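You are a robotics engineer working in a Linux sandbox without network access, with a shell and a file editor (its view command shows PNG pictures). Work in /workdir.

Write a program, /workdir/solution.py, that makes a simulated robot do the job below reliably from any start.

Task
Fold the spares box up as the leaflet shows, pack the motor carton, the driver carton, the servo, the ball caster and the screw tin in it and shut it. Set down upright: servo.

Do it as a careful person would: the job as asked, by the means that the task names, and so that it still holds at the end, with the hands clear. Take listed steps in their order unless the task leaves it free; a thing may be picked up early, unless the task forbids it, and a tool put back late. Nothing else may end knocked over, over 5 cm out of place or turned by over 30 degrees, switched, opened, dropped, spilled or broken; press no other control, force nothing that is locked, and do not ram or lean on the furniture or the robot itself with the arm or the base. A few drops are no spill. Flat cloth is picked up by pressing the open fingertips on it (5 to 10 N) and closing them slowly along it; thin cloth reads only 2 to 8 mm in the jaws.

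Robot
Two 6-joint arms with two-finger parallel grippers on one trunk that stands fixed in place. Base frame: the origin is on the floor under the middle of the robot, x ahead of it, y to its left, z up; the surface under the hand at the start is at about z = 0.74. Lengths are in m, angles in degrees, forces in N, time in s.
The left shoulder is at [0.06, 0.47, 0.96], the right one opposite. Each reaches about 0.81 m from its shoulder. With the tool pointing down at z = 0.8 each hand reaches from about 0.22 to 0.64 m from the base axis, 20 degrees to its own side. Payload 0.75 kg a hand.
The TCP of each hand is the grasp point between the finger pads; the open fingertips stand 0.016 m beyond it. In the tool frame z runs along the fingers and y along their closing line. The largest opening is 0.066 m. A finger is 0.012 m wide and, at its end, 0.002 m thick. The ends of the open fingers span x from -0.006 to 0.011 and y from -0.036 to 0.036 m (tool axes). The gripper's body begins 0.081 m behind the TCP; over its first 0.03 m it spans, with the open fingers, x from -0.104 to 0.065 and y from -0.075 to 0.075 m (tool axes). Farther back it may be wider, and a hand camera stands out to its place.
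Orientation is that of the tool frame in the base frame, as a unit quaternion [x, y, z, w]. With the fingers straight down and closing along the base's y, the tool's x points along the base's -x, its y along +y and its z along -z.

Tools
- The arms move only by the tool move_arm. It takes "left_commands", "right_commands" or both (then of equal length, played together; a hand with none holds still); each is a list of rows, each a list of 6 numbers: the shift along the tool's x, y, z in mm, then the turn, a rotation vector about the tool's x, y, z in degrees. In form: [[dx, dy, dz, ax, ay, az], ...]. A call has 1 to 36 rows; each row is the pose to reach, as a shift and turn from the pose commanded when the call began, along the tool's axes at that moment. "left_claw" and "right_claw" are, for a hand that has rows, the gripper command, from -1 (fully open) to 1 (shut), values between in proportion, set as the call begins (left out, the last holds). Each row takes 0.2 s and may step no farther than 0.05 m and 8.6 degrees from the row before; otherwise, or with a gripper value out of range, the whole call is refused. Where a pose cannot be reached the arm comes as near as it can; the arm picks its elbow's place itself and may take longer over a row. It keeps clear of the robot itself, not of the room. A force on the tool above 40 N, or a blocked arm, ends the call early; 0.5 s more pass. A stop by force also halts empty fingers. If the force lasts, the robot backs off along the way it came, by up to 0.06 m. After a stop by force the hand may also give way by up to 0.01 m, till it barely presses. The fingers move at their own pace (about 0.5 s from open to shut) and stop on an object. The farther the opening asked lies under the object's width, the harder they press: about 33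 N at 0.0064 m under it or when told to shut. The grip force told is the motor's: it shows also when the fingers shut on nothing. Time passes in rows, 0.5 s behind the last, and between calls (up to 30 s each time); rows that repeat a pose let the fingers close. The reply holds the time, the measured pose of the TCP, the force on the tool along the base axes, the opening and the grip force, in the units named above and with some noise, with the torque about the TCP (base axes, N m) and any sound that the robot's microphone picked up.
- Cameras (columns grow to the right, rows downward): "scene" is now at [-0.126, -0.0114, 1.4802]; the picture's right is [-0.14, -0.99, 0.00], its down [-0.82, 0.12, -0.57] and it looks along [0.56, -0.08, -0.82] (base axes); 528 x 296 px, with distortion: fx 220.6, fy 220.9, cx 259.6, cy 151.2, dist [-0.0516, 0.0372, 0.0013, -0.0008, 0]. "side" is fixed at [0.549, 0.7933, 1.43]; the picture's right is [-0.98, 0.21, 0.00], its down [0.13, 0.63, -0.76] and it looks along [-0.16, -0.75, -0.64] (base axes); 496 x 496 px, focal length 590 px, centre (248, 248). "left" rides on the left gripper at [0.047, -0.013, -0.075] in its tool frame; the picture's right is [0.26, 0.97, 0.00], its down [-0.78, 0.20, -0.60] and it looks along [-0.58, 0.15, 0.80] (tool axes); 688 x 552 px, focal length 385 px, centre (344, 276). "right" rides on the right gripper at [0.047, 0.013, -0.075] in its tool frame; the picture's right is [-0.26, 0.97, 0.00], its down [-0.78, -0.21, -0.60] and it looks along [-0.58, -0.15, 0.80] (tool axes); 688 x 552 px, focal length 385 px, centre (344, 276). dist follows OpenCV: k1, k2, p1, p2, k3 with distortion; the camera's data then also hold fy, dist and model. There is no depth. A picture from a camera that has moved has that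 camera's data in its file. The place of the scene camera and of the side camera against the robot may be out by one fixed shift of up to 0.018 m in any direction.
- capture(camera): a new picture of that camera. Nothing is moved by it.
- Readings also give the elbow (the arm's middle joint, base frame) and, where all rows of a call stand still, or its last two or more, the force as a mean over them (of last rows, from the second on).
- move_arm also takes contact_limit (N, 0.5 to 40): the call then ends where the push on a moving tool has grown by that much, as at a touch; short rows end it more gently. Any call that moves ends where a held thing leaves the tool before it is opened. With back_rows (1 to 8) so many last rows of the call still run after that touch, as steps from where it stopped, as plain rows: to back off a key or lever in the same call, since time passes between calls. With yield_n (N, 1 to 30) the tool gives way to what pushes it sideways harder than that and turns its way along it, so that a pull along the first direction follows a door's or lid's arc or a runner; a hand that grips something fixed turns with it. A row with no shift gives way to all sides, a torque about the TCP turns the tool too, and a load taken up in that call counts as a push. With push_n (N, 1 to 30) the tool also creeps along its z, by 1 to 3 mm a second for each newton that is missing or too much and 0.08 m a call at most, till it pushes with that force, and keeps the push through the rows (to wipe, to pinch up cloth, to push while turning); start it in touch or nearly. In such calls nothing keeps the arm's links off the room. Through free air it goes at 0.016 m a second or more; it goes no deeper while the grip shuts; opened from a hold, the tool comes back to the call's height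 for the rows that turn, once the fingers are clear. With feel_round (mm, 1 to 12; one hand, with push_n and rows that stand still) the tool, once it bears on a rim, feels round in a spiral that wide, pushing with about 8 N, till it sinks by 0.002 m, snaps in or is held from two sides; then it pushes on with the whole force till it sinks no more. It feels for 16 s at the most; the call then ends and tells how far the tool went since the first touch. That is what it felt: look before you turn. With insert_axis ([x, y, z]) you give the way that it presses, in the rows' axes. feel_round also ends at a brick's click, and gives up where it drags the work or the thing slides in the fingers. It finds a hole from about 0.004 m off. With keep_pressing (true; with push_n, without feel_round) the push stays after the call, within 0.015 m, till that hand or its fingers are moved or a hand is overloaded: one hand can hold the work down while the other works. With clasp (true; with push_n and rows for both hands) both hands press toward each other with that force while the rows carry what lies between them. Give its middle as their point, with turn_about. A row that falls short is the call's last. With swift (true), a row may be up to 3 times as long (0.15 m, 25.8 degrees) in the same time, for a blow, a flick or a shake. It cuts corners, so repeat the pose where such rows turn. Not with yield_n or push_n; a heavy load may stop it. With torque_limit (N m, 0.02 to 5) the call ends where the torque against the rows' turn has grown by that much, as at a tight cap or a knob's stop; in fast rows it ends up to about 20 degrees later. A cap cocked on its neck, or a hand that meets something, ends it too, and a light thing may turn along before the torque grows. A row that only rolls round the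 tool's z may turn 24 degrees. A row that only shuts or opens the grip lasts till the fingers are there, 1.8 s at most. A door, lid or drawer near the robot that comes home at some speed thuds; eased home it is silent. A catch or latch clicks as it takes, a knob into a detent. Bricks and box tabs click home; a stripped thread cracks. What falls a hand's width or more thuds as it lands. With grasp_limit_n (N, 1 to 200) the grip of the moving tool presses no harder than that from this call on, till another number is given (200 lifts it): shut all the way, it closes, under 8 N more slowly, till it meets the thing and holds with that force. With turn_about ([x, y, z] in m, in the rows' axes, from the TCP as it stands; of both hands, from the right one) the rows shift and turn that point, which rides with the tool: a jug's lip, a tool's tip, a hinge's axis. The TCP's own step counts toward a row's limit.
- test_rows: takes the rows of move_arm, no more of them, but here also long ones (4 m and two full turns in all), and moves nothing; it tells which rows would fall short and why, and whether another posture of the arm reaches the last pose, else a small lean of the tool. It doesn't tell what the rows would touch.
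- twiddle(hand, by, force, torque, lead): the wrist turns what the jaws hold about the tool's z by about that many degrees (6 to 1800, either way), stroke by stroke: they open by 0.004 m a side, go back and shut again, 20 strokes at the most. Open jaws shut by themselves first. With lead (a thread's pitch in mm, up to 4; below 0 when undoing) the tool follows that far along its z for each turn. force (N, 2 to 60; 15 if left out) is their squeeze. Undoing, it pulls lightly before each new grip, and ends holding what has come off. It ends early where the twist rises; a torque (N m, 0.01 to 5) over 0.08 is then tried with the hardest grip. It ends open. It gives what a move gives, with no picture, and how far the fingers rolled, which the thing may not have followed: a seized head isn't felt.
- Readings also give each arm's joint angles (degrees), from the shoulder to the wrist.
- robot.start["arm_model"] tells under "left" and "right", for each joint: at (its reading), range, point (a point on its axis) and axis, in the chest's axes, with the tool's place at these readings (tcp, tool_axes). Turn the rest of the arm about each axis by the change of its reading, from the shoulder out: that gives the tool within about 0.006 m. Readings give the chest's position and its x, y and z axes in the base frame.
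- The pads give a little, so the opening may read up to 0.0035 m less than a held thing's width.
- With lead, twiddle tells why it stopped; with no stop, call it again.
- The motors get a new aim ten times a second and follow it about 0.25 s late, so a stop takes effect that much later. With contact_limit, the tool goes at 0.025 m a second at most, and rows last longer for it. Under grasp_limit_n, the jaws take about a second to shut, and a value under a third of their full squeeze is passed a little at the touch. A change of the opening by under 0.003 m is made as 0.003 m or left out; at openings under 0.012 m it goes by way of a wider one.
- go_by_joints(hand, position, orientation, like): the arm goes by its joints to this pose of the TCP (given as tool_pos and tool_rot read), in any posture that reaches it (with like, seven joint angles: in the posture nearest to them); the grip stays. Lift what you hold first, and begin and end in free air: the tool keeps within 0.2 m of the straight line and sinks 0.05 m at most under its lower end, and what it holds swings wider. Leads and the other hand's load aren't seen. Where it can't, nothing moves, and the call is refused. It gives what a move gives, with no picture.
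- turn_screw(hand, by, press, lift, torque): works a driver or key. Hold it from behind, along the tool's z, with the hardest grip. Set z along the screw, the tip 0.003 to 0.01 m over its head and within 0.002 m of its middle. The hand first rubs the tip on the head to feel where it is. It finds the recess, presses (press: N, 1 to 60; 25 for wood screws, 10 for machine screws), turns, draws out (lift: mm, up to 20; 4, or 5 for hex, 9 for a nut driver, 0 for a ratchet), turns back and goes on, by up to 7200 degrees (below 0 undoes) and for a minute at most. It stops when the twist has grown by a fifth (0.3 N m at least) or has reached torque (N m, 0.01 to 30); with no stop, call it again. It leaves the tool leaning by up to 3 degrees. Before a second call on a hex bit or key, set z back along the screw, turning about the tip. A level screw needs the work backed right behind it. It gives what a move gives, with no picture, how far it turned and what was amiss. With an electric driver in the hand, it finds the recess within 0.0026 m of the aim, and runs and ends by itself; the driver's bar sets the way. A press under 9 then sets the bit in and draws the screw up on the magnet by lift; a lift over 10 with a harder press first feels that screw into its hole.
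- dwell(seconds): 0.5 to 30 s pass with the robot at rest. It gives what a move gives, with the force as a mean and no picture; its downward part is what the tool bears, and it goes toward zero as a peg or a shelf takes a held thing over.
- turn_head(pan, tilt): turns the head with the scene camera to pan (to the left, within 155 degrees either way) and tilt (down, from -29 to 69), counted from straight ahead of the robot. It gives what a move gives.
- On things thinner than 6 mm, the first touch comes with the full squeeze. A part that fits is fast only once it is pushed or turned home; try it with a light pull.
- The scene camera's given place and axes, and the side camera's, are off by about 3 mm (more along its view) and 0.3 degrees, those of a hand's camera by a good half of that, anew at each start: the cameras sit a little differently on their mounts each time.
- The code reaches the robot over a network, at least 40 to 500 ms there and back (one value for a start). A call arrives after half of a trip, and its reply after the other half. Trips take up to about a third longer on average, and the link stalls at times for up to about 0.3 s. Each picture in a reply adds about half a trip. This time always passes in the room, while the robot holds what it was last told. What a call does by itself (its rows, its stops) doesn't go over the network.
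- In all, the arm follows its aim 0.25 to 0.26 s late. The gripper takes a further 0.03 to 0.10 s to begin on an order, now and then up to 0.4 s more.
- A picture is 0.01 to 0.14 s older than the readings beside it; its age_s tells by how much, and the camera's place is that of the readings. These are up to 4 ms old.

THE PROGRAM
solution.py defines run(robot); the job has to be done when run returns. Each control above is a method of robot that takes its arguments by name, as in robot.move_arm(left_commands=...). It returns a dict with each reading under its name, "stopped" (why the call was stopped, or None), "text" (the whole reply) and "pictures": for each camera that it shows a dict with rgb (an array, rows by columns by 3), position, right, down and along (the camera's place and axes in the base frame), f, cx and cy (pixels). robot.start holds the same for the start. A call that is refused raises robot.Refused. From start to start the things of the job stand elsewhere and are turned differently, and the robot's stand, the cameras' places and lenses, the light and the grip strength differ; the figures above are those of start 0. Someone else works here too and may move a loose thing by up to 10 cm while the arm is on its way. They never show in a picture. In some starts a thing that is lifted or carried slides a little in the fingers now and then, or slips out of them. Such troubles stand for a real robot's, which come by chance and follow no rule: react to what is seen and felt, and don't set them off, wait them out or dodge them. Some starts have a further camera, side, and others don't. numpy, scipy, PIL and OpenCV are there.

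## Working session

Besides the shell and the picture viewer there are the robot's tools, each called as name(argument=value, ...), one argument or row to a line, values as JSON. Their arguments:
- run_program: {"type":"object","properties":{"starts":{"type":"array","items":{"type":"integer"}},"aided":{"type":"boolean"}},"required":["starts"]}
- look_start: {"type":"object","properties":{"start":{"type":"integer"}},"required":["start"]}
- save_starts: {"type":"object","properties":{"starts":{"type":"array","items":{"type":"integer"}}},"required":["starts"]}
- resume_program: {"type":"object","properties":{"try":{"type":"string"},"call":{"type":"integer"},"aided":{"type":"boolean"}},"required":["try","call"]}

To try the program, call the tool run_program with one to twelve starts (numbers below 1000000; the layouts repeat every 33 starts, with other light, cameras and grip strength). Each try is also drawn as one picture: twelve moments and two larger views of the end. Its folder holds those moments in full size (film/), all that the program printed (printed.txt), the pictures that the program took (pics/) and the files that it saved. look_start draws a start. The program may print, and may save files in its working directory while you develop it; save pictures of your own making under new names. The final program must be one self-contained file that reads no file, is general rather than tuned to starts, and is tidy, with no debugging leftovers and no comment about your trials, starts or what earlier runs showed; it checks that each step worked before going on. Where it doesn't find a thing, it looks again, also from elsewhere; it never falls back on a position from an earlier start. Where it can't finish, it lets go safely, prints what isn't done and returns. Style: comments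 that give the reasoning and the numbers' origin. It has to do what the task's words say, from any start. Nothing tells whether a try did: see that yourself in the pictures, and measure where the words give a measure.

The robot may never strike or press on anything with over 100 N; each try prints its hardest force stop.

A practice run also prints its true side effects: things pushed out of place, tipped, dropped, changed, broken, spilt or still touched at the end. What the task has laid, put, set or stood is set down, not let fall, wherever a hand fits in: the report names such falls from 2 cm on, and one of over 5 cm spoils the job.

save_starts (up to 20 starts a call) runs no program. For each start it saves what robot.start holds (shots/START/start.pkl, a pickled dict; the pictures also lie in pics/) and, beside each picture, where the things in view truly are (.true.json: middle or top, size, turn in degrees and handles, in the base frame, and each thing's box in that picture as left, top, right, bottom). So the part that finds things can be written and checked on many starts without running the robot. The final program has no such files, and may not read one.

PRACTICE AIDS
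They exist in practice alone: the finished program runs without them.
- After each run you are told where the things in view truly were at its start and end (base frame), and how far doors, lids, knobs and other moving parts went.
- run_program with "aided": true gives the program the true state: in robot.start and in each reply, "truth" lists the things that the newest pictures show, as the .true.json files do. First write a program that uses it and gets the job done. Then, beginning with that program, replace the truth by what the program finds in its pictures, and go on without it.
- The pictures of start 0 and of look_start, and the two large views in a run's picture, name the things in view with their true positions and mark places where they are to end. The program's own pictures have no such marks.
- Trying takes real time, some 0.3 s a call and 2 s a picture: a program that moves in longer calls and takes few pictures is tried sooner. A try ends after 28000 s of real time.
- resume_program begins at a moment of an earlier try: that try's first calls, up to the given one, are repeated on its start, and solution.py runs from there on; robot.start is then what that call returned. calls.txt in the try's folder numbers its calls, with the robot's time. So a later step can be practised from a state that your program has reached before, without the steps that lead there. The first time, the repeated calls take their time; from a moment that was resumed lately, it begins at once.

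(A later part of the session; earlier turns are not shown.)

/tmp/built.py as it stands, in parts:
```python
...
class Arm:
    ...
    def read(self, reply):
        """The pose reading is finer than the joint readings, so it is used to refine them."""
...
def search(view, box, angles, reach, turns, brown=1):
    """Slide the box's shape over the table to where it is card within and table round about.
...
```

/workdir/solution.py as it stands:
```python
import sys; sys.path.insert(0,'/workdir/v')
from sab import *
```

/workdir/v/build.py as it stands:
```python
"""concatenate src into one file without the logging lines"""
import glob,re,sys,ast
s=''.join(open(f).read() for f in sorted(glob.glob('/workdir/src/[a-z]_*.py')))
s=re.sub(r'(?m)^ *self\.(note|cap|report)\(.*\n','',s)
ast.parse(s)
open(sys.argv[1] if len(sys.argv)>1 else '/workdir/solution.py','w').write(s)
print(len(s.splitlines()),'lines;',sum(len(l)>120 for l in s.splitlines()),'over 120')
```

```bash
cd /workdir; for s in 1035 1038 1040; do echo "=== $s"; sed -n '/MARK 9/,$p' runs/078_start$s/log.txt | grep -v "  press" | cut -c1-150 | head -30; done; echo; sed -n '/MARK 9/,$p' runs/078_start1038/log.txt | sed -n '/taken/,/home/p' | head -18 | cut -c1-150;  sed -n '/MARK 9/,$p' runs/078_start1036/log.txt | sed -n '/taken/,/home/p' | head -18 | cut -c1-150
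```

```text
=== 1035
819 MARK 9 pack the five things t1411
824 look err(1.3 -1.8 -0.3) rim=82/79 inner=97/100 back=31/35 lid=7/4 (0.362 -0.001 0)
834 up (0.358 0.001 0) tip[0, 62, 127] F[-2, 2, -3] w0.0 lid=12
841 stop (0.358 0.003 0) tip[1, -81, 24] F[3, 2, -2] w60.3 
845 lid 60 (0.358 0.002 0) tip[1, 57, 54] F[-2, 8, 0] w60.1 
849 SABOTAGE (0.358 -0.003 0) tip[1, -51, 86] F[-1, 1, 6] w66.0 back=84 flap=57 lid=71 fBE=89
850 home 85.8 (0.360 -0.001 1) tip[4, -50, 82] F[-2, -8, 26] w66.2 
861 UPSET the box does not look as it should (0.368 -0.025 2) back=46 flap=57 lid=36
864 things screw[-45,38,13] ball [7,40,14] motor[52,6,18] drive[-44,-21,12] servo[8,-20,18]
869 UPSET the box does not look as it should (0.368 -0.025 2) 
872 things screw[-45,38,13] ball [7,40,14] motor[52,6,18] drive[-44,-21,12] servo[8,-20,18]
877 UPSET the box does not look as it should (0.368 -0.025 2) 
880 things screw[-45,38,13] ball [7,40,14] motor[52,6,18] drive[-44,-21,12] servo[8,-20,18]
885 UPSET the box does not look as it should (0.368 -0.025 2) nBE=86
888 things screw[-45,38,13] ball [7,40,14] motor[52,6,18] drive[-44,-21,12] servo[8,-20,18]
893 look err(-0.1 -2.3 -0.8) back=52/46 lid=27/36 flap=62/57 fBE=84/90 (0.369 -0.029 2)
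909 stop (0.361 0.003 0) tip[1, -81, 24] F[-1, 0, 0] w60.3 nS=90 fBE=85
914 lid 60 (0.361 0.003 0) tip[0, 57, 55] F[-1, 3, -7] w59.8 
916 taken (0.361 0.001 0) tip[2, -49, 92] F[-2, -4, -2] w47.5 lid=66
918 backing (0.362 -0.001 0) tip[2, 63, 62] F[1, -1, -1] w60.1 flap=62
929 entered (0.362 0.000 -1) tip[0, -39, 58] F[7, 2, -5] w47.7 
935 home 46.7 (0.361 0.000 -1) tip[-1, -56, 44] F[3, 3, -2] w65.6 
943 seated (0.361 0.000 -1) tip[0, -71, 47] F[9, 12, 20] w65.6 rim=86 flap=85 lid=93 inner=95
950 look err(2.4 3.8 -0.2) rim=82/86 back=90/87 lid=90/93 flap=90/85 nBE=84/89 fBE=84/89 (0.364 -0.000 -1)
950 MARK 10 shut the lid t1629
953 things screw[-45,39,13] ball [8,41,14] motor[53,7,18] drive[-44,-23,12] servo[8,-20,18]
955 end (0.360 -0.002 -1) 
955 {'nS': 90, 'nFE': 90, 'nBE': 89, 'front': 89, 'rim': 86, 'back': 87, 'flap': 85, 'nW': 88, 'lid': 93, 'fBE': 89, 'fW': 88, 'fS': 89, 'inner': 95, 
955 END t1633 cpu89
=== 1038
700 MARK 9 pack the five things t1466
705 look err(0.7 -3.5 0.7) rim=82/79 inner=97/100 back=33/35 lid=2/-0 (0.361 -0.003 -0)
718 up (0.363 -0.002 0) tip[3, 61, 130] F[2, 1, 0] w0.0 lid=11 inner=101
725 stop (0.363 -0.001 0) tip[1, -82, 24] F[-1, -2, -1] w60.5 lid=12 inner=100
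729 lid 60 (0.363 0.000 0) tip[3, 56, 55] F[3, 4, -6] w59.8 
733 SABOTAGE (0.362 -0.006 0) tip[-2, -54, 78] F[-7, -8, -2] w66.0 lid=70
738 home 52.7 (0.362 -0.005 0) tip[1, -53, 49] F[4, 3, 22] w65.7 
748 look err(-1.7 -2.5 0.2) back=44/86 lid=52/48 flap=62/53 nBE=84/89 fBE=84/89 (0.359 -0.005 0)
765 stop (0.365 0.001 0) tip[1, -81, 23] F[-1, 0, -1] w60.5 back=86 lid=48 nBE=86 fBE=86 flap=53 rim=80
770 lid 60 (0.365 0.000 0) tip[2, 56, 54] F[1, 4, -6] w60.1 
772 taken (0.365 -0.006 0) tip[0, -50, 91] F[-6, -9, -4] w47.4 back=88 lid=69 flap=62
774 backing (0.365 -0.008 0) tip[1, 62, 64] F[1, 0, 0] w59.8 back=86 flap=65
785 entered (0.366 -0.002 -1) tip[4, -39, 60] F[-7, -22, 12] w48.7 back=87 flap=13
791 home 52.0 (0.366 -0.002 -1) tip[1, -54, 49] F[1, 3, 20] w65.7 
802 look err(-0.9 -3.0 -0.0) back=47/50 lid=52/52 flap=62/40 nBE=84/89 fBE=84/89 (0.363 -0.002 -1)
819 stop (0.365 0.001 0) tip[1, -81, 24] F[1, 1, -1] w60.5 back=49 lid=51 nBE=86 fBE=86 fW=86 flap=40
824 lid 60 (0.365 0.000 0) tip[2, 57, 54] F[-1, 4, -7] w60.1 
826 taken (0.367 -0.006 1) tip[2, -50, 92] F[3, 2, -1] w47.4 back=86 lid=73 flap=44 inner=99
828 backing (0.367 -0.007 1) tip[0, 64, 62] F[1, 0, -2] w59.8 back=85 lid=74 nBE=89 fBE=89
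839 entered (0.367 -0.002 0) tip[1, -39, 61] F[5, -6, 12] w48.4 flap=19
845 home 52.2 (0.367 -0.001 0) tip[1, -53, 49] F[2, 2, 20] w66.0 
856 look err(-1.6 -2.9 -0.4) back=47/50 lid=52/52 flap=62/39 nBE=84/89 fBE=84/89 (0.364 -0.002 -0)
873 stop (0.366 0.000 0) tip[1, -81, 24] F[0, -1, -1] w60.5 back=50 lid=52 nBE=86 fBE=86 fW=86 flap=39
878 lid 60 (0.366 0.000 0) tip[1, 56, 54] F[-5, 9, -1] w60.1 
880 taken (0.367 -0.005 0) tip[0, -49, 91] F[3, 4, -1] w47.4 back=88 lid=72 flap=44
882 backing (0.367 -0.007 0) tip[0, 64, 63] F[-2, 0, 0] w59.8 back=85 lid=74
893 entered (0.367 -0.002 -1) tip[1, -39, 60] F[-8, -19, 8] w48.4 
899 home 52.4 (0.368 -0.002 -1) tip[1, -52, 49] F[0, 2, 16] w66.0 
910 look err(-3.5 -3.8 0.4) back=43/50 lid=57/53 flap=62/38 nBE=84/89 fBE=84/89 (0.362 -0.003 -1)
926 stop (0.368 0.000 0) tip[0, -82, 24] F[-2, -1, -1] w60.5 back=50 lid=52 nBE=86 fBE=86 fW=86 flap=38 rim=81
=== 1040
698 MARK 9 pack the five things t1370
703 look err(0.8 -2.4 -0.1) back=30/34 lid=6/3 (0.361 -0.003 -0)
716 up (0.359 -0.003 -1) tip[0, 63, 126] F[-4, 4, -2] w0.0 inner=99 lid=12
723 stop (0.360 -0.002 -1) tip[1, -82, 24] F[-2, -2, -1] w59.4 inner=98
727 lid 60 (0.360 -0.003 0) tip[0, 56, 54] F[-7, 9, 7] w60.1 
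731 SABOTAGE (0.359 -0.005 -1) tip[0, -55, 79] F[-4, -4, 0] w65.3 lid=69
736 home 51.2 (0.359 -0.005 -1) tip[1, -53, 48] F[4, 5, 18] w65.0 
747 look err(4.0 -2.1 0.9) back=43/49 lid=52/47 flap=62/52 nBE=84/90 fBE=84/90 (0.363 -0.004 1)
762 stop (0.357 -0.002 -1) tip[0, -82, 24] F[-5, -5, 0] w59.4 back=48 nBE=86 lid=47 fBE=86 flap=52
767 lid 60 (0.358 -0.002 -1) tip[-1, 57, 54] F[-1, 4, -8] w60.4 
769 taken (0.358 -0.006 -1) tip[1, -49, 93] F[0, -2, -1] w47.5 lid=67 flap=60
771 backing (0.358 -0.008 -1) tip[1, 64, 63] F[2, -1, -1] w60.1 back=87 lid=68 flap=63
782 entered (0.359 -0.003 -1) tip[4, -39, 62] F[-9, -20, 8] w48.8 
788 home 51.4 (0.359 -0.003 -1) tip[1, -53, 48] F[-11, -13, 10] w65.3 
799 look err(-3.6 -2.3 -1.5) back=47/50 lid=51/51 flap=62/49 nBE=84/89 fBE=84/89 (0.355 -0.002 -1)
814 stop (0.365 -0.003 -1) tip[1, -82, 24] F[-5, -5, 2] w60.4 back=49 nBE=86 lid=50 fBE=86 flap=49
819 lid 60 (0.365 -0.002 -1) tip[0, 57, 54] F[0, 3, -8] w60.1 
821 taken (0.365 -0.006 0) tip[-1, -49, 93] F[-6, -8, -2] w47.5 back=87 lid=68 flap=56
823 backing (0.366 -0.009 -1) tip[2, 63, 63] F[2, -3, -2] w60.1 back=85 lid=70 flap=60
834 entered (0.367 -0.004 -1) tip[3, -39, 62] F[-9, -20, 10] w48.8 
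840 home 51.0 (0.367 -0.003 -1) tip[1, -55, 48] F[3, -1, 19] w65.3 
851 look err(-3.9 -2.9 -1.4) back=45/50 lid=55/52 flap=62/48 nBE=84/89 fBE=84/89 (0.363 -0.004 -1)
865 stop (0.367 -0.002 -1) tip[0, -82, 24] F[-4, -3, -2] w60.4 back=49 nBE=86 nW=86 lid=51 fBE=86 flap=48
870 lid 60 (0.367 -0.002 -1) tip[0, 56, 54] F[-6, 8, 0] w60.4 
872 taken (0.367 -0.006 -1) tip[0, -49, 94] F[-4, -6, -3] w47.5 back=88 lid=68 flap=59
874 backing (0.368 -0.009 -1) tip[2, 63, 62] F[1, 1, -1] w60.1 back=84 lid=70
885 entered (0.369 -0.004 -1) tip[3, -39, 62] F[3, -6, 12] w48.8 flap=25
891 home 51.5 (0.369 -0.004 -1) tip[3, -52, 48] F[7, 9, 15] w65.7 
902 look err(-4.5 -2.8 -1.5) back=45/50 lid=55/52 flap=62/48 fBE=84/89 (0.364 -0.004 -1)
917 stop (0.368 -0.001 -1) tip[-1, -82, 24] F[0, -2, -2] w60.4 back=49 nBE=86 nW=86 lid=52 fBE=86 flap=48

772 taken (0.365 -0.006 0) tip[0, -50, 91] F[-6, -9, -4] w47.4 back=88 lid=69 flap=62
774 backing (0.365 -0.008 0) tip[1, 62, 64] F[1, 0, 0] w59.8 back=86 flap=65
775   press [-0.  0. -1.] [ 0. -2. -3.] (0.365 -0.007 0) tip[0, -47, 83] F[12, 15, -3] w47.7 back=85 lid=75 fBE=89 flap=71
776   press [-0. -0.  1.] [ 0. -2. -4.] (0.365 -0.006 0) tip[0, -42, 80] F[-10, -17, 3] w47.7 lid=81 flap=69
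777   press [-1.  0.  2.] [ 1. -2. -2.] (0.365 -0.005 0) tip[1, -38, 80] F[-11, -18, 2] w47.7 back=86 flap=62
778   press [-0.  2.  1.] [ 2. -4. -0.] (0.365 -0.005 0) tip[2, -38, 81] F[-11, -21, 1] w48.0 
780   press [-0.  3.  0.] [ 2. -2.  0.] (0.365 -0.004 -1) tip[2, -38, 76] F[12, 11, -2] w48.4 lid=83
781   press [-0.  4. -1.] [ 2. -2.  2.] (0.365 -0.004 -1) tip[2, -39, 71] F[12, 9, -2] w48.4 lid=85 flap=56
782   press [ 0.  5. -3.] [ 2. -2.  3.] (0.365 -0.003 -1) tip[2, -39, 66] F[11, 7, 0] w48.7 lid=88 fW=87 flap=43
783   press [ 0.  7. -6.] [ 3. -1.  5.] (0.366 -0.002 -1) tip[3, -39, 64] F[11, 4, 1] w48.7 lid=89 flap=34
784   press [-0.  6. -5.] [ 4. -1.  1.] (0.366 -0.002 -1) tip[4, -39, 60] F[-7, -22, 12] w48.7 lid=91 flap=15
785 entered (0.366 -0.002 -1) tip[4, -39, 60] F[-7, -22, 12] w48.7 back=87 flap=13
787   press [-0. -1. -1.] [-1. -0. -3.] (0.366 -0.002 -1) tip[-1, -55, 57] F[12, 17, -5] w66.0 back=90 lid=84 flap=33
788   press [ 0. -0. -0.] [-1. -1. -2.] (0.366 -0.002 -1) tip[-1, -56, 51] F[0, 2, 8] w66.0 lid=86
789   press [ 1.  0. -2.] [-0. -0.  2.] (0.366 -0.002 -1) tip[0, -55, 49] F[0, 0, 11] w65.7 flap=26
790   press [ 1.  1. -5.] [1. 1. 5.] (0.366 -0.002 -1) tip[1, -54, 49] F[-9, -13, 14] w66.0 
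791   press [ 1.  2. -7.] [1. 1. 5.] (0.366 -0.002 -1) tip[1, -54, 49] F[1, 3, 20] w65.7 lid=88
791 home 52.0 (0.366 -0.002 -1) tip[1, -54, 49] F[1, 3, 20] w65.7 
807 taken (0.365 -0.001 0) tip[1, -49, 92] F[-4, -4, -2] w46.6 flap=61 back=88 lid=68
809 backing (0.365 -0.003 0) tip[2, 64, 62] F[3, -2, -1] w60.0 flap=64 back=88
810   press [-0.  0. -1.] [ 0. -2. -3.] (0.365 -0.002 0) tip[0, -47, 83] F[10, 13, -2] w46.8 flap=69 back=85 lid=75
811   press [-0.  0. -0.] [ 1. -1. -1.] (0.365 -0.002 0) tip[1, -41, 83] F[-9, -15, 4] w47.0 flap=84
812   press [-0.  1. -1.] [ 1. -4. -1.] (0.365 -0.002 0) tip[1, -40, 81] F[-10, -17, 3] w47.0 flap=89
813   press [ 0.  2. -1.] [ 1. -3. -0.] (0.365 -0.001 0) tip[1, -37, 81] F[-9, -19, 1] w47.3 flap=98
815   press [-0.  3. -1.] [ 1. -2. -1.] (0.365 -0.001 0) tip[1, -37, 75] F[10, 10, -2] w47.3 flap=102 lid=77
816   press [-0.  3. -1.] [ 1. -1.  1.] (0.365 -0.001 0) tip[1, -37, 70] F[12, 10, -3] w47.2 flap=105 lid=79
817   press [-0.  3. -1.] [ 1. -1. -1.] (0.365 0.000 -1) tip[1, -39, 63] F[12, 10, -4] w47.2 back=86 lid=82
818   press [-1.  3. -1.] [ 1. -1. -0.] (0.365 0.000 -1) tip[1, -39, 59] F[11, 8, -2] w47.4 lid=84
819   press [-1.  3. -0.] [ 0. -1. -1.] (0.365 0.000 -1) tip[0, -39, 58] F[-9, -16, 2] w47.4 
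820 entered (0.365 0.000 -1) tip[0, -39, 58] F[-9, -16, 2] w47.4 
822   press [-0. -0. -1.] [ 0. -3. -5.] (0.364 -0.001 -1) tip[0, -57, 55] F[10, 14, -3] w65.8 flap=89 lid=89 fW=87
823   press [-0. -0.  1.] [-1. -2. -4.] (0.364 -0.001 -1) tip[-1, -57, 49] F[-2, -4, 6] w65.8 flap=88 back=87 lid=90
824   press [-1. -1.  2.] [1. 2. 0.] (0.365 0.000 -1) tip[1, -53, 47] F[-10, -12, 4] w65.8 
825   press [-1. -2.  2.] [ 0.  1. -0.] (0.365 0.000 -1) tip[0, -54, 44] F[4, 5, 7] w66.0 flap=87 lid=92
826   press [-1. -1.  2.] [-1. -1. -0.] (0.364 0.000 -1) tip[-1, -56, 44] F[-9, -12, 2] w65.8 back=88
826 home 46.6 (0.364 0.000 -1) tip[-1, -56, 44] F[-9, -12, 2] w65.8 
```

```bash
cd /workdir/v; cat > t_lid.py <<'EOF'
import re,glob
for f in sorted(glob.glob('/workdir/runs/07[124678]_*/log.txt')):
    L=open(f).read().split('\n');out=None
    for i,l in enumerate(L):
        m=re.search(r'\((\S+) (\S+) (\S+?)( t\d+)?\) tip\[(.*?)\]',l)
        if not m: continue
        y=float(m[2])*1000;w=l.split()[1]
        if w=='up': up=y
        if w=='stop': out=['%s'%f[14:27],'stop %.0f'%y,'yaw %s'%m[3]];st=y;k=0;fl=None
        if out is None: continue
        a=re.search(r'flap=(\d+)',l);fl=int(a[1]) if a else fl
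        if w in('lid','taken','backing'): out.append('%s %+.0f'%(w,y-st)+' v%s'%m[5].split(',')[1])
        if w=='press' and 'backing' in out[-1]+out[-2]:
            k+=1
            if k==4: out.append('flap %s y%+.0f'%(fl,y-st))
        if w=='home': print(*out,'home',m[5].split(',')[2]) if 'taken' in ''.join(out) else 0;out=None
EOF
python t_lid.py | cut -c1-130
```

```text
071_start155/ stop 4 yaw 0 lid +0 v 56 taken -2 v -47 backing -3 v 64 flap 93 y-3 home  44
071_start157/ stop 2 yaw 0 lid +0 v 57 taken -2 v -49 backing -3 v 64 flap 92 y-3 home  44
071_start158/ stop 3 yaw 0 lid -1 v 57 taken -4 v -47 backing -5 v 64 flap 98 y-5 home  44
071_start160/ stop 2 yaw 0 lid +0 v 56 taken -2 v -49 backing -3 v 63 flap 98 y-3 home  44
071_start162/ stop 2 yaw 0 lid +0 v 56 taken -3 v -49 backing -5 v 63 flap 102 y-5 home  43
071_start165/ stop -1 yaw -1 lid +1 v 57 taken -1 v -49 backing -2 v 65 flap 90 y+0 home  43
071_start166/ stop 5 yaw 0 lid +0 v 56 taken -2 v -49 backing -4 v 63 flap 98 y-3 home  43
074_start1005 stop 0 yaw 0 lid +0 v 56 taken -3 v -48 backing -4 v 63 flap 96 y-3 home  44
074_start1006 stop 3 yaw 0 lid -1 v 57 taken -5 v -46 backing -6 v 65 flap 93 y-4 home  43
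074_start1007 stop -1 yaw 0 lid +0 v 56 taken -3 v -47 backing -5 v 64 flap 97 y-4 home  43
074_start1008 stop 0 yaw 0 lid -1 v 56 taken -3 v -47 backing -4 v 63 flap 97 y-4 home  43
074_start1010 stop 1 yaw 0 lid -1 v 56 taken -3 v -49 backing -4 v 64 flap 98 y-3 home  44
074_start1011 stop 5 yaw 0 lid -3 v 56 taken -3 v -49 backing -5 v 63 flap 95 y-4 home  45
074_start1012 stop 3 yaw 0 lid +1 v 56 taken -3 v -48 backing -5 v 62 flap 100 y-4 home  45
074_start1013 stop 3 yaw 1 lid +0 v 56 taken -3 v -49 backing -5 v 63 flap 94 y-3 home  65
074_start1014 stop 5 yaw 1 lid +0 v 56 taken +0 v -47 backing -1 v 65 flap 97 y-1 home  44
074_start1015 stop 3 yaw 0 lid -1 v 56 taken -3 v -48 backing -4 v 63 flap 97 y-4 home  44
074_start1016 stop 1 yaw 0 lid +0 v 57 taken -1 v -48 backing -3 v 63 flap 96 y-3 home  44
076_start1017 stop 3 yaw 0 lid -1 v 58 taken -4 v -49 backing -4 v 63 flap 99 y-4 home  44
076_start1018 stop 2 yaw 0 lid -1 v 56 taken -4 v -49 backing -5 v 63 flap 98 y-4 home  44
076_start1020 stop 3 yaw 0 lid +0 v 56 taken -4 v -49 backing -5 v 64 flap 99 y-5 home  44
076_start1024 stop 5 yaw 0 lid -2 v 56 taken -5 v -49 backing -6 v 63 flap 99 y-5 home  43
076_start1025 stop 4 yaw 0 lid +0 v 57 taken -3 v -49 backing -5 v 63 flap 101 y-4 home  44
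076_start1026 stop 4 yaw 0 lid -1 v 56 taken -5 v -49 backing -6 v 63 flap 95 y-5 home  44
076_start1027 stop 2 yaw 0 lid +0 v 56 taken -3 v -49 backing -4 v 64 flap 96 y-3 home  44
077_start1029 stop 6 yaw 1 lid +3 v 49 taken +3 v -48 backing +3 v 58 flap 48 y+3 home  48
077_start1030 stop 2 yaw 0 lid +0 v 56 taken -3 v -48 backing -6 v 63 flap 98 y-4 home  43
077_start1031 stop 4 yaw 0 lid -2 v 47 taken +0 v -47 backing +0 v 57 flap 52 y+1 home  49
077_start1031 stop 3 yaw 0 lid +0 v 50 taken +0 v -47 backing +0 v 59 flap 46 y+0 home  49
077_start1032 stop 3 yaw 0 lid +4 v 47 taken +4 v -48 backing +4 v 56 flap 53 y+4 home  48
077_start1032 stop 4 yaw 0 lid +3 v 49 taken +3 v -48 backing +3 v 57 flap 45 y+3 home  48
077_start1033 stop 3 yaw 0 lid +0 v 50 taken +0 v -49 backing +0 v 58 flap 56 y+0 home  49
077_start1033 stop 3 yaw 0 lid +1 v 50 taken +1 v -49 backing +0 v 59 flap 49 y+0 home  49
077_start1033 stop 3 yaw 0 lid +2 v 51 taken +1 v -48 backing +1 v 58 flap 49 y+1 home  49
077_start1033 stop 3 yaw 0 lid +3 v 50 taken +3 v -50 backing +3 v 58 flap 45 y+3 home  48
077_start1033 stop 3 yaw 0 lid +1 v 51 taken +1 v -49 backing +1 v 59 flap 48 y+1 home  49
077_start1033 stop 4 yaw 0 lid +3 v 51 taken +3 v -48 backing +2 v 58 flap 45 y+2 home  49
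077_start1033 stop 3 yaw 0 lid +4 v 51 taken +4 v -48 backing +3 v 59 flap 46 y+4 home  49
077_start1034 stop 2 yaw 0 lid +1 v 49 taken +1 v -48 backing +1 v 58 flap 54 y+1 home  49
078_start1035 stop 3 yaw 0 lid +0 v 57 taken -2 v -49 backing -4 v 63 flap 96 y-3 home  44
078_start1036 stop 3 yaw 0 lid +0 v 57 taken -4 v -49 backing -6 v 64 flap 98 y-4 home  44
078_start1037 stop 0 yaw 0 lid +0 v 57 taken +0 v -48 backing -1 v 65 flap 89 y-1 home  44
078_start1038 stop 1 yaw 0 lid -1 v 56 taken -7 v -50 backing -9 v 62 flap 62 y-6 home  49
078_start1038 stop 1 yaw 0 lid -1 v 57 taken -7 v -50 backing -8 v 64 flap 46 y-5 home  49
078_start1038 stop 0 yaw 0 lid +0 v 56 taken -5 v -49 backing -7 v 64 flap 46 y-4 home  49
078_start1038 stop 0 yaw 0 lid -1 v 56 taken -4 v -49 backing -6 v 63 flap 44 y-4 home  49
078_start1038 stop 0 yaw -1 lid -1 v 56 taken -5 v -49 backing -7 v 64 flap 44 y-4 home  49
078_start1038 stop 0 yaw 0 lid +0 v 56 taken -6 v -49 backing -8 v 64 flap 43 y-4 home  49
078_start1038 stop 0 yaw 0 lid +0 v 57 taken -5 v -50 backing -7 v 64 flap 46 y-4 home  49
078_start1039 stop 3 yaw 0 lid +0 v 56 taken -3 v -49 backing -5 v 63 flap 98 y-5 home  44
078_start1040 stop -2 yaw -1 lid +0 v 57 taken -4 v -49 backing -6 v 64 flap 61 y-3 home  48
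078_start1040 stop -3 yaw -1 lid +1 v 57 taken -3 v -49 backing -6 v 63 flap 60 y-3 home  48
078_start1040 stop -2 yaw -1 lid +0 v 56 taken -4 v -49 backing -7 v 63 flap 62 y-4 home  48
078_start1040 stop -1 yaw -1 lid -1 v 56 taken -6 v -50 backing -8 v 63 flap 63 y-5 home  48
078_start1040 stop -2 yaw -1 lid +0 v 57 taken -1 v -49 backing -4 v 64 flap 61 y-3 home  48
078_start1040 stop -2 yaw -1 lid +0 v 57 taken -3 v -49 backing -6 v 64 flap 62 y-3 home  48
078_start1040 stop -2 yaw 0 lid +0 v 57 taken -3 v -50 backing -5 v 63 flap 63 y-3 home  48
```

```bash
cd /workdir/v; python build.py; cd ..; cp -r src v/src_079; sed -n '1,420p' solution.py
```

```text
2349 lines; 0 over 120
"""Fold the spares box from its flat blank, pack the five things into it and shut it.

The arms' readings are some degrees off, so they are first calibrated by showing the flat blank to
the hands' cameras. From then on a model of the blank is fitted to the pictures after every step,
and a step is repeated until the pictures, the jaws' opening or a click show that it has worked.

The card springs back by about half of each bend. So every crease is bent well past its place and
held there for a while, until it stays by itself. The order is the leaflet's: side walls, ears,
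front wall, contents, lid. The lid's creases are only prepared early, while the box is still empty
and may be tipped.

Poses are 4 x 4 matrices in the base frame, in metres. Places on the box are in the box's frame,
in millimetres. Angles are in degrees unless they are multiplied by DEG.
"""
import re
from collections import namedtuple
from functools import partial
from itertools import islice, product, tee

import cv2
import numpy as np
from scipy.spatial.transform import Rotation as Rot

HANDS = ("left", "right")
TABLE = 0.74            # height of the table top, as the task gives it
UP = np.array([0.0, 0.0, 1.0])
DEG = np.pi / 180


class GiveUp(Exception):
    """A step could not be done, even after trying again."""


class Upset(Exception):
    """Something unexpected has happened: let go, look again and start the step anew."""


# ---------------------------------------------------------------- geometry

def unit(v):
    v = np.asarray(v, float)
    return v / np.linalg.norm(v, axis=-1, keepdims=True)


def turn(axis, angle):
    """Rotation matrix about a unit axis (Rodrigues), angle in radians."""
    x, y, z = axis
    k = np.array([[0, -z, y], [z, 0, -x], [-y, x, 0]])
    return np.eye(3) + np.sin(angle) * k + (1 - np.cos(angle)) * (k @ k)


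def rotvec(R):
    """Rotation vector (radians) of a rotation matrix or a pose."""
    return cv2.Rodrigues(np.ascontiguousarray(R[:3, :3]))[0][:, 0]


def pose(R=None, p=(0, 0, 0)):
    T = np.eye(4)
    if R is not None:
        T[:3, :3] = R
    T[:3, 3] = p
    return T


def twist(x):
    """Pose from a shift and a rotation vector."""
    return pose(cv2.Rodrigues(np.array(x[3:6], float))[0], x[:3])


def inv(T):
    R = T[:3, :3].T
    return pose(R, -R @ T[:3, 3])


def apply(T, P):
    return np.asarray(P, float) @ T[:3, :3].T + T[:3, 3]


def shifted(T, d):
    return pose(T[:3, :3], T[:3, 3] + d)


def blend(A, B, s):
    """The pose that lies the share s of the way from A to B."""
    R = A[:3, :3] @ cv2.Rodrigues(s * rotvec(A[:3, :3].T @ B[:3, :3]))[0]
    return pose(R, (1 - s) * A[:3, 3] + s * B[:3, 3])


def about(T, point, axis, angle):
    """The pose T, turned about an axis through a point."""
    R = turn(unit(axis), angle * DEG)
    return pose(R, point - R @ point) @ T


def on_table(x, y, angle):
    return pose(turn(UP, angle * DEG), (x, y, TABLE))


def apart(A, B):
    """Distance and angle between two poses."""
    return np.linalg.norm(A[:3, 3] - B[:3, 3]), np.linalg.norm(rotvec(A[:3, :3].T @ B[:3, :3]))


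def wrap(a):
    return (a + np.pi) % (2 * np.pi) - np.pi


def tool_axes(along, closing):
    """Tool orientation: fingers along `along`, closing line nearest to `closing`."""
    z = unit(along)
    y = unit(closing - z * np.dot(closing, z))
    return np.stack([np.cross(y, z), y, z], 1)


# ---------------------------------------------------------------- the arms

JOINTS = [0, 1, 3, 4, 5, 6]             # the third joint of the readings is a dummy
TIP = np.array([0.005, 0.0, 0.016])     # end of the shut fingers in the tool frame
OPEN = 0.066                            # the jaws' largest opening
WRIST = 0.2                             # from the TCP back to where the three wrist axes meet
FULL = 200                              # this grasp limit lifts the limit


class Arm:
    """Kinematics of one arm, the errors of its readings and the friction of its joints."""

    # Spread of the error terms before anything is seen: joint zeros (6), shift (3) and
    # tilt (2) of the base, sag of shoulder and elbow per N m (2), scale of the waist (1),
    # and the seat of the hand camera (6). They follow the task's "millimetres and degrees".
    SPREAD = np.r_[np.array([1.2, 1.5, 1.5, 3, 3, 3]) * DEG, [0.004] * 3, [0.5 * DEG] * 2,
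                   [0.06 * DEG] * 2, 0.006, [0.0016] * 3, [0.2 * DEG] * 3]

    # N m per radian of each joint, measured from how far the tool gives under a load.
    STIFF = np.array([120.0, 265, 227, 25, 60, 20])

    def __init__(self, start, hand):
        self.hand = hand
        self.side = 1 if hand == "left" else -1
        model, chest = start["arm_model"][hand], np.array(start["chest position"])
        self.q0 = np.radians(model["at"])[JOINTS]
        self.points = np.array(model["point"])[JOINTS] + chest
        self.axes = unit(np.array(model["axis"])[JOINTS])
        self.limits = np.radians(model["range"])[JOINTS]
        self.home = pose(Rot.from_matrix(np.array(model["tool_axes"]).T).as_matrix(),
                         model["tcp"] + chest)
        self.shoulder = self.points[1]
        # The camera's seat on the gripper, as the task describes it.
        self.mount = pose(Rot.from_euler("ZXZ", [-90 - 14.83 * self.side, 36.65, 180],
                                         degrees=True).as_matrix(),
                          (0.0474, -0.0126 * self.side, -0.0753))
        self.errors = np.zeros(len(self.SPREAD))
        self.q = self.q0.copy()
        self.command = self.home.copy()     # pose that the motors were last told
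        self.goal = None                    # true pose last aimed at
        self.aim = None                     # its joints, and which way and how far each turned last
        self.width = start[hand + "_width"]
        # Command less reading while a joint turns up or down; refined from every free move.
        self.lag_up = np.radians([0.18, -0.12, 0.06, 0.35, 0.3, 0.15])
        self.lag_down = np.radians([-0.22, -2.45, -0.8, -0.25, -0.35, -0.3])

    def chain(self, q):
        """Nominal tool pose, and each joint's point and axis."""
        R, t = np.eye(3), np.zeros(3)
        points, axes = np.empty((6, 3)), np.empty((6, 3))
        for j in range(6):
            p = self.points[j]
            points[j], axes[j] = R @ p + t, R @ self.axes[j]
            r = turn(self.axes[j], q[j] - self.q0[j])
            t = t + R @ (p - r @ p)
            R = R @ r
        return pose(R, t) @ self.home, points, axes

    def weight(self, q):
        """Rough torque of the arm's own weight (0.7, 0.75 and 1.9 kg) on shoulder and elbow, in N m."""
        _, points, _ = self.chain(q)
        radial = unit(points[4] - points[1] - UP * (points[4] - points[1])[2])
        r = (points - points[1]) @ radial
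        elbow = 9.81 * (0.7 * (r[3] - r[2]) + 0.75 * (r[5] - r[2]))
        return np.array([elbow + 9.81 * 1.9 * r[2], elbow])

    def actual(self, q, errors=None):
        """True tool pose at the joint readings q."""
        e = self.errors if errors is None else errors
        bent = q + e[:6]
        # The errors that vary are counted from a posture in the middle of the work.
        bent[0] += e[13] * (q[0] - 0.9)
        bent[1:3] += e[11:13] * (self.weight(q) - (7.0, 3.0))
        base = twist(np.r_[0, 0, 0, e[9:11], 0])
        base[:3, 3] = e[6:9] + self.shoulder - base[:3, :3] @ self.shoulder
        return base @ self.chain(bent)[0]

    def camera(self, q, errors=None):
        """True pose of the hand's camera at the joint readings q."""
        e = self.errors if errors is None else errors
        return self.actual(q, e) @ self.mount @ twist(e[14:20])

    def nominal_joints(self, T, q):
        """Damped Newton steps to the joints at which the nominal tool is at T."""
        for _ in range(40):
            C, points, axes = self.chain(q)
            miss = np.r_[T[:3, 3] - C[:3, 3], 0.2 * rotvec(T[:3, :3] @ C[:3, :3].T)]
            if miss @ miss < 1e-9:
                break
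            J = np.vstack([np.cross(axes, C[:3, 3] - points).T, 0.2 * axes.T])
            step = np.linalg.solve(J.T @ J + 2e-5 * np.eye(6), J.T @ miss)
            q = np.clip(q + step * min(1, 0.4 / max(abs(step).max(), 1e-9)), *self.limits.T)
        return q, np.linalg.norm(miss)

    def posture(self, T):
        """Joints for T with the elbow up and the wrist bent down: first the wrist's place, then its turn."""
        centre = T[:3, 3] - WRIST * T[:3, 2]
        q = np.r_[self.q0[0], 0.3, 1.1, 0, 0, 0]
        for _ in range(12):
            _, points, axes = self.chain(q)
            J = np.cross(axes[:3], points[4] - points[:3]).T
            step = np.linalg.solve(J.T @ J + 1e-4 * np.eye(3), J.T @ (centre - points[4]))
            q[:3] = np.clip(q[:3] + np.clip(step, -0.5, 0.5), *self.limits[:3].T)
        C, _, axes = self.chain(q)
        F = np.stack([axes[3], axes[4], np.cross(axes[3], axes[4])], 1)
        q[3:] = Rot.from_matrix(F.T @ T[:3, :3] @ C[:3, :3].T @ F).as_euler("XYX")
        q[5] *= np.sign(axes[3] @ axes[5])
        return np.clip(q, *self.limits.T)

    def solve(self, T, q):
        """Joint readings near q at which the tool truly is at T, and the miss left over."""
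        for _ in range(6):
            aim = T @ inv(self.actual(q)) @ self.chain(q)[0]
            last, (q, miss) = q, self.nominal_joints(aim, q)
            if abs(q - last).max() < 0.004:
                break
        return q, miss

    def read(self, reply):
        """The pose reading is finer than the joint readings, so it is used to refine them."""
        h = self.hand
        T = pose(Rot.from_quat(reply[h + "_tool_rot"]).as_matrix(), reply[h + "_tool_pos"])
        q = np.radians(reply[h + "_joint angles"])[JOINTS]
        C, points, axes = self.chain(q)
        w = np.array([1 / 1e-4] * 3 + [1 / 1e-3] * 3)
        J = np.vstack([np.cross(axes, C[:3, 3] - points).T, axes.T]) * w[:, None]
        miss = np.r_[T[:3, 3] - C[:3, 3], rotvec(T[:3, :3] @ C[:3, :3].T)] * w
        self.q = q + np.linalg.solve(J.T @ J + np.eye(6) / 1e-3 ** 2, J.T @ miss)
        self.width = reply[h + "_width"]

    @property
    def now(self):
        """Where the tool truly is."""
        return self.actual(self.q)

    def lags(self, q):
        """Middle and half width of the band of lags in which the joints stick.

        The shoulder sags with the weight on it, and half of its friction grows likewise.
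        """
        load = np.ones(6)
        load[1] = self.weight(q)[0] / 7.0
        return (self.lag_up + self.lag_down) / 2 * load, (self.lag_up - self.lag_down) / 4 * (1 + load)

    def commands(self, poses, hold, relax, push=None, firm=True):
        """Motor poses that lead the tool through the true poses in spite of friction.

        A joint starts to turn only when its command leads it by the lag, so the lag is
        added in the direction in which each joint has to go. With `relax` the command
        then returns to the middle of that band, where the joints do not creep. For a `push`
        (N) the command also leads by as much as the joints give under it, and if the push is
        to be `firm`, the shoulder's friction is overcome as well.
        """
        q = at = self.q
        lead = np.zeros(6)
        moved = np.zeros(6)
        out = []
        for T in poses:
            q, miss = self.solve(T, q)
            if miss > 0.004:
                raise Upset(f"the {self.hand} arm cannot reach {T[:3, 3].round(3)}")
            step = q - at
            go = abs(step) > 0.04 * DEG
            moved = np.where(go, np.where(np.sign(step) == lead, moved, 0) + abs(step), moved)
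            lead = np.where(go, np.sign(step), lead)
            at = np.where(go, q, at)
            sag, band = self.lags(q)
            bend = np.zeros(6)
            if push is not None:
                C, points, axes = self.chain(q)
                bend = np.cross(axes, apply(C, TIP) - points) @ push / self.STIFF
                if firm:
                    lead[1] = np.sign(bend[1])
            out.append(self.chain(q + bend + sag + lead * band)[0])
        self.aim = (q, lead, moved)
        out += [out[-1]] * hold
        if relax:
            out.append(self.chain(q + sag)[0])
        return out

    def learn(self):
        """Refine the lags from where a move through free air has ended."""
        q, lead, moved = self.aim
        miss = np.clip(q - self.q, -0.6 * DEG, 0.6 * DEG)
        gain = np.where(moved > 1.0 * DEG, 0.25, 0.0)
        self.lag_up += gain * miss * (lead > 0)
        self.lag_down += gain * miss * (lead < 0)
        self.lag_down = np.minimum(self.lag_down, self.lag_up)


def line(A, poses, step, angle=7 * DEG):
    """Poses from A through `poses`, no more than `step` apart."""
    out = []
    for B in poses:
        d, a = apart(A, B)
        n = int(max(d / step, a / angle) - 1e-6) + 1
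        out += [blend(A, B, (i + 1) / n) for i in range(n)]
        A = B
    return out


class Body:
    """Moves the two arms in terms of true poses."""

    def __init__(self, robot):
        self.robot = robot
        self.arms = {h: Arm(robot.start, h) for h in HANDS}
        self.load = None        # the loose thing that is being carried
        self.clicks = 0         # how many have been heard
        self.take(robot.start)

    def take(self, reply):
        """Take in the readings and sounds of a reply."""
        self.clicks += sum(t.count("click") for t in reply["text"].splitlines() if t.startswith("heard"))
        for arm in self.arms.values():
            arm.read(reply)
        return reply

    def send(self, hand, commands, width=None, **extra):
        """Play motor poses, in as many calls as it takes. A touch ends them if `extra` asks for that."""
        arm = self.arms[hand]
        if width is not None:
            extra[hand + "_claw"] = float(np.clip(1 - 2 * width / OPEN, -1, 1))
        while commands:
            # A call takes 36 rows, and a row may step 0.05 m and 8.6 degrees.
            rows = line(arm.command, commands, 0.048, 8.3 * DEG)
            rows, commands = rows[:36], rows[36:]
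            steps = [inv(arm.command) @ row for row in rows]
            arm.command = rows[-1]
            extra[hand + "_commands"] = [np.r_[E[:3, 3] * 1000, rotvec(E) / DEG].tolist() for E in steps]
            reply = self.take(self.robot.move_arm(**extra))
            why = reply["stopped"] or ("out of reach" in reply["text"] and "a pose is out of reach")
            if why:
                # After a stop the robot aims both hands at where they are.
                for stopped in self.arms.values():
                    stopped.command = stopped.chain(stopped.q)[0]
                row = re.search(r"stopped in row (\d+)", reply["text"])
                # Card that slides between the pads is reported as lost; the move goes on.
                if "held thing" in why and row and not self.load:
                    commands = rows[int(row[1]) - 1:] + commands
                elif "contact_limit" in extra and "held thing" not in why:
                    return
                else:
                    raise Upset(why)

    def follow(self, hand, poses, step=0.03, width=None, hold=1, relax=True, push=None, firm=True,
               onward=False, free=False, **extra):
        """Lead the hand through true poses, by `step` a row, and `hold` the last for so many rows.

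        The jaws go to `width`. The way starts where the hand is, or `onward` from its last aim.
        `free` says that nothing is touched, so that the miss at the end tells of the friction.
        """
        arm = self.arms[hand]
        way = line(arm.goal if onward else arm.now, poses, step)
        arm.goal = poses[-1]
        self.send(hand, arm.commands(way, hold, relax and push is None, push, firm), width, **extra)
        if free:
            arm.learn()

    def press(self, hand, poses, push, most=20, width=None):
        """Go from pose to pose against a spring. The force that it takes (up to `most`) is found from
        the arm's give, which is far steadier than the force readings, and is returned."""
        arm, push = self.arms[hand], np.array(push, float)
        for T in poses:
            self.follow(hand, [T], step=0.008, width=width, hold=0, push=push, firm=False, onward=True)
            C, points, axes = arm.chain(arm.q)
            J = np.cross(axes, apply(C, TIP) - points)
            push = push + 0.6 * np.linalg.solve(J.T / arm.STIFF @ J, apply(T, TIP) - apply(arm.now, TIP))
            push *= min(1, most / max(np.linalg.norm(push), 1e-6))
        return push

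    def settle(self, hand, T, within=0.001, tries=3):
        """Repeat the aim until the readings put the fingertips on it. True if they were found there."""
        arm = self.arms[hand]
        for _ in range(tries):
            if np.linalg.norm(apply(arm.now, TIP) - apply(T, TIP)) < within:
                return True
            self.follow(hand, [T])
        return False

    def jump(self, hand, T):
        """Go by the joints through free air; this also fixes what the motors are told."""
        arm = self.arms[hand]
        self.swing(hand, arm.solve(T, arm.posture(T))[0])
        arm.goal = T

    def swing(self, hand, q, depth=3):
        """Go to these joint readings."""
        arm = self.arms[hand]
        C = arm.chain(q + arm.lags(q)[0])[0]
        try:
            self.take(self.robot.go_by_joints(hand=hand, position=C[:3, 3].tolist(),
                                              orientation=Rot.from_matrix(C[:3, :3]).as_quat().tolist(),
                                              like=np.insert(np.degrees(q), 2, 0).tolist()))
        except self.robot.Refused as refusal:
            # A wide swing is refused; its halves stay nearer to their straight lines.
            if not depth:
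                raise Upset(f"the {hand} arm finds no way") from refusal
            self.swing(hand, (arm.q + q) / 2, depth - 1)
            self.swing(hand, q, depth - 1)
        else:
            arm.command = C

    def grip(self, hand, width, rows=3, **extra):
        """Move the jaws alone; they need about three rows for their whole way."""
        self.send(hand, [self.arms[hand].command] * rows, width, **extra)
```

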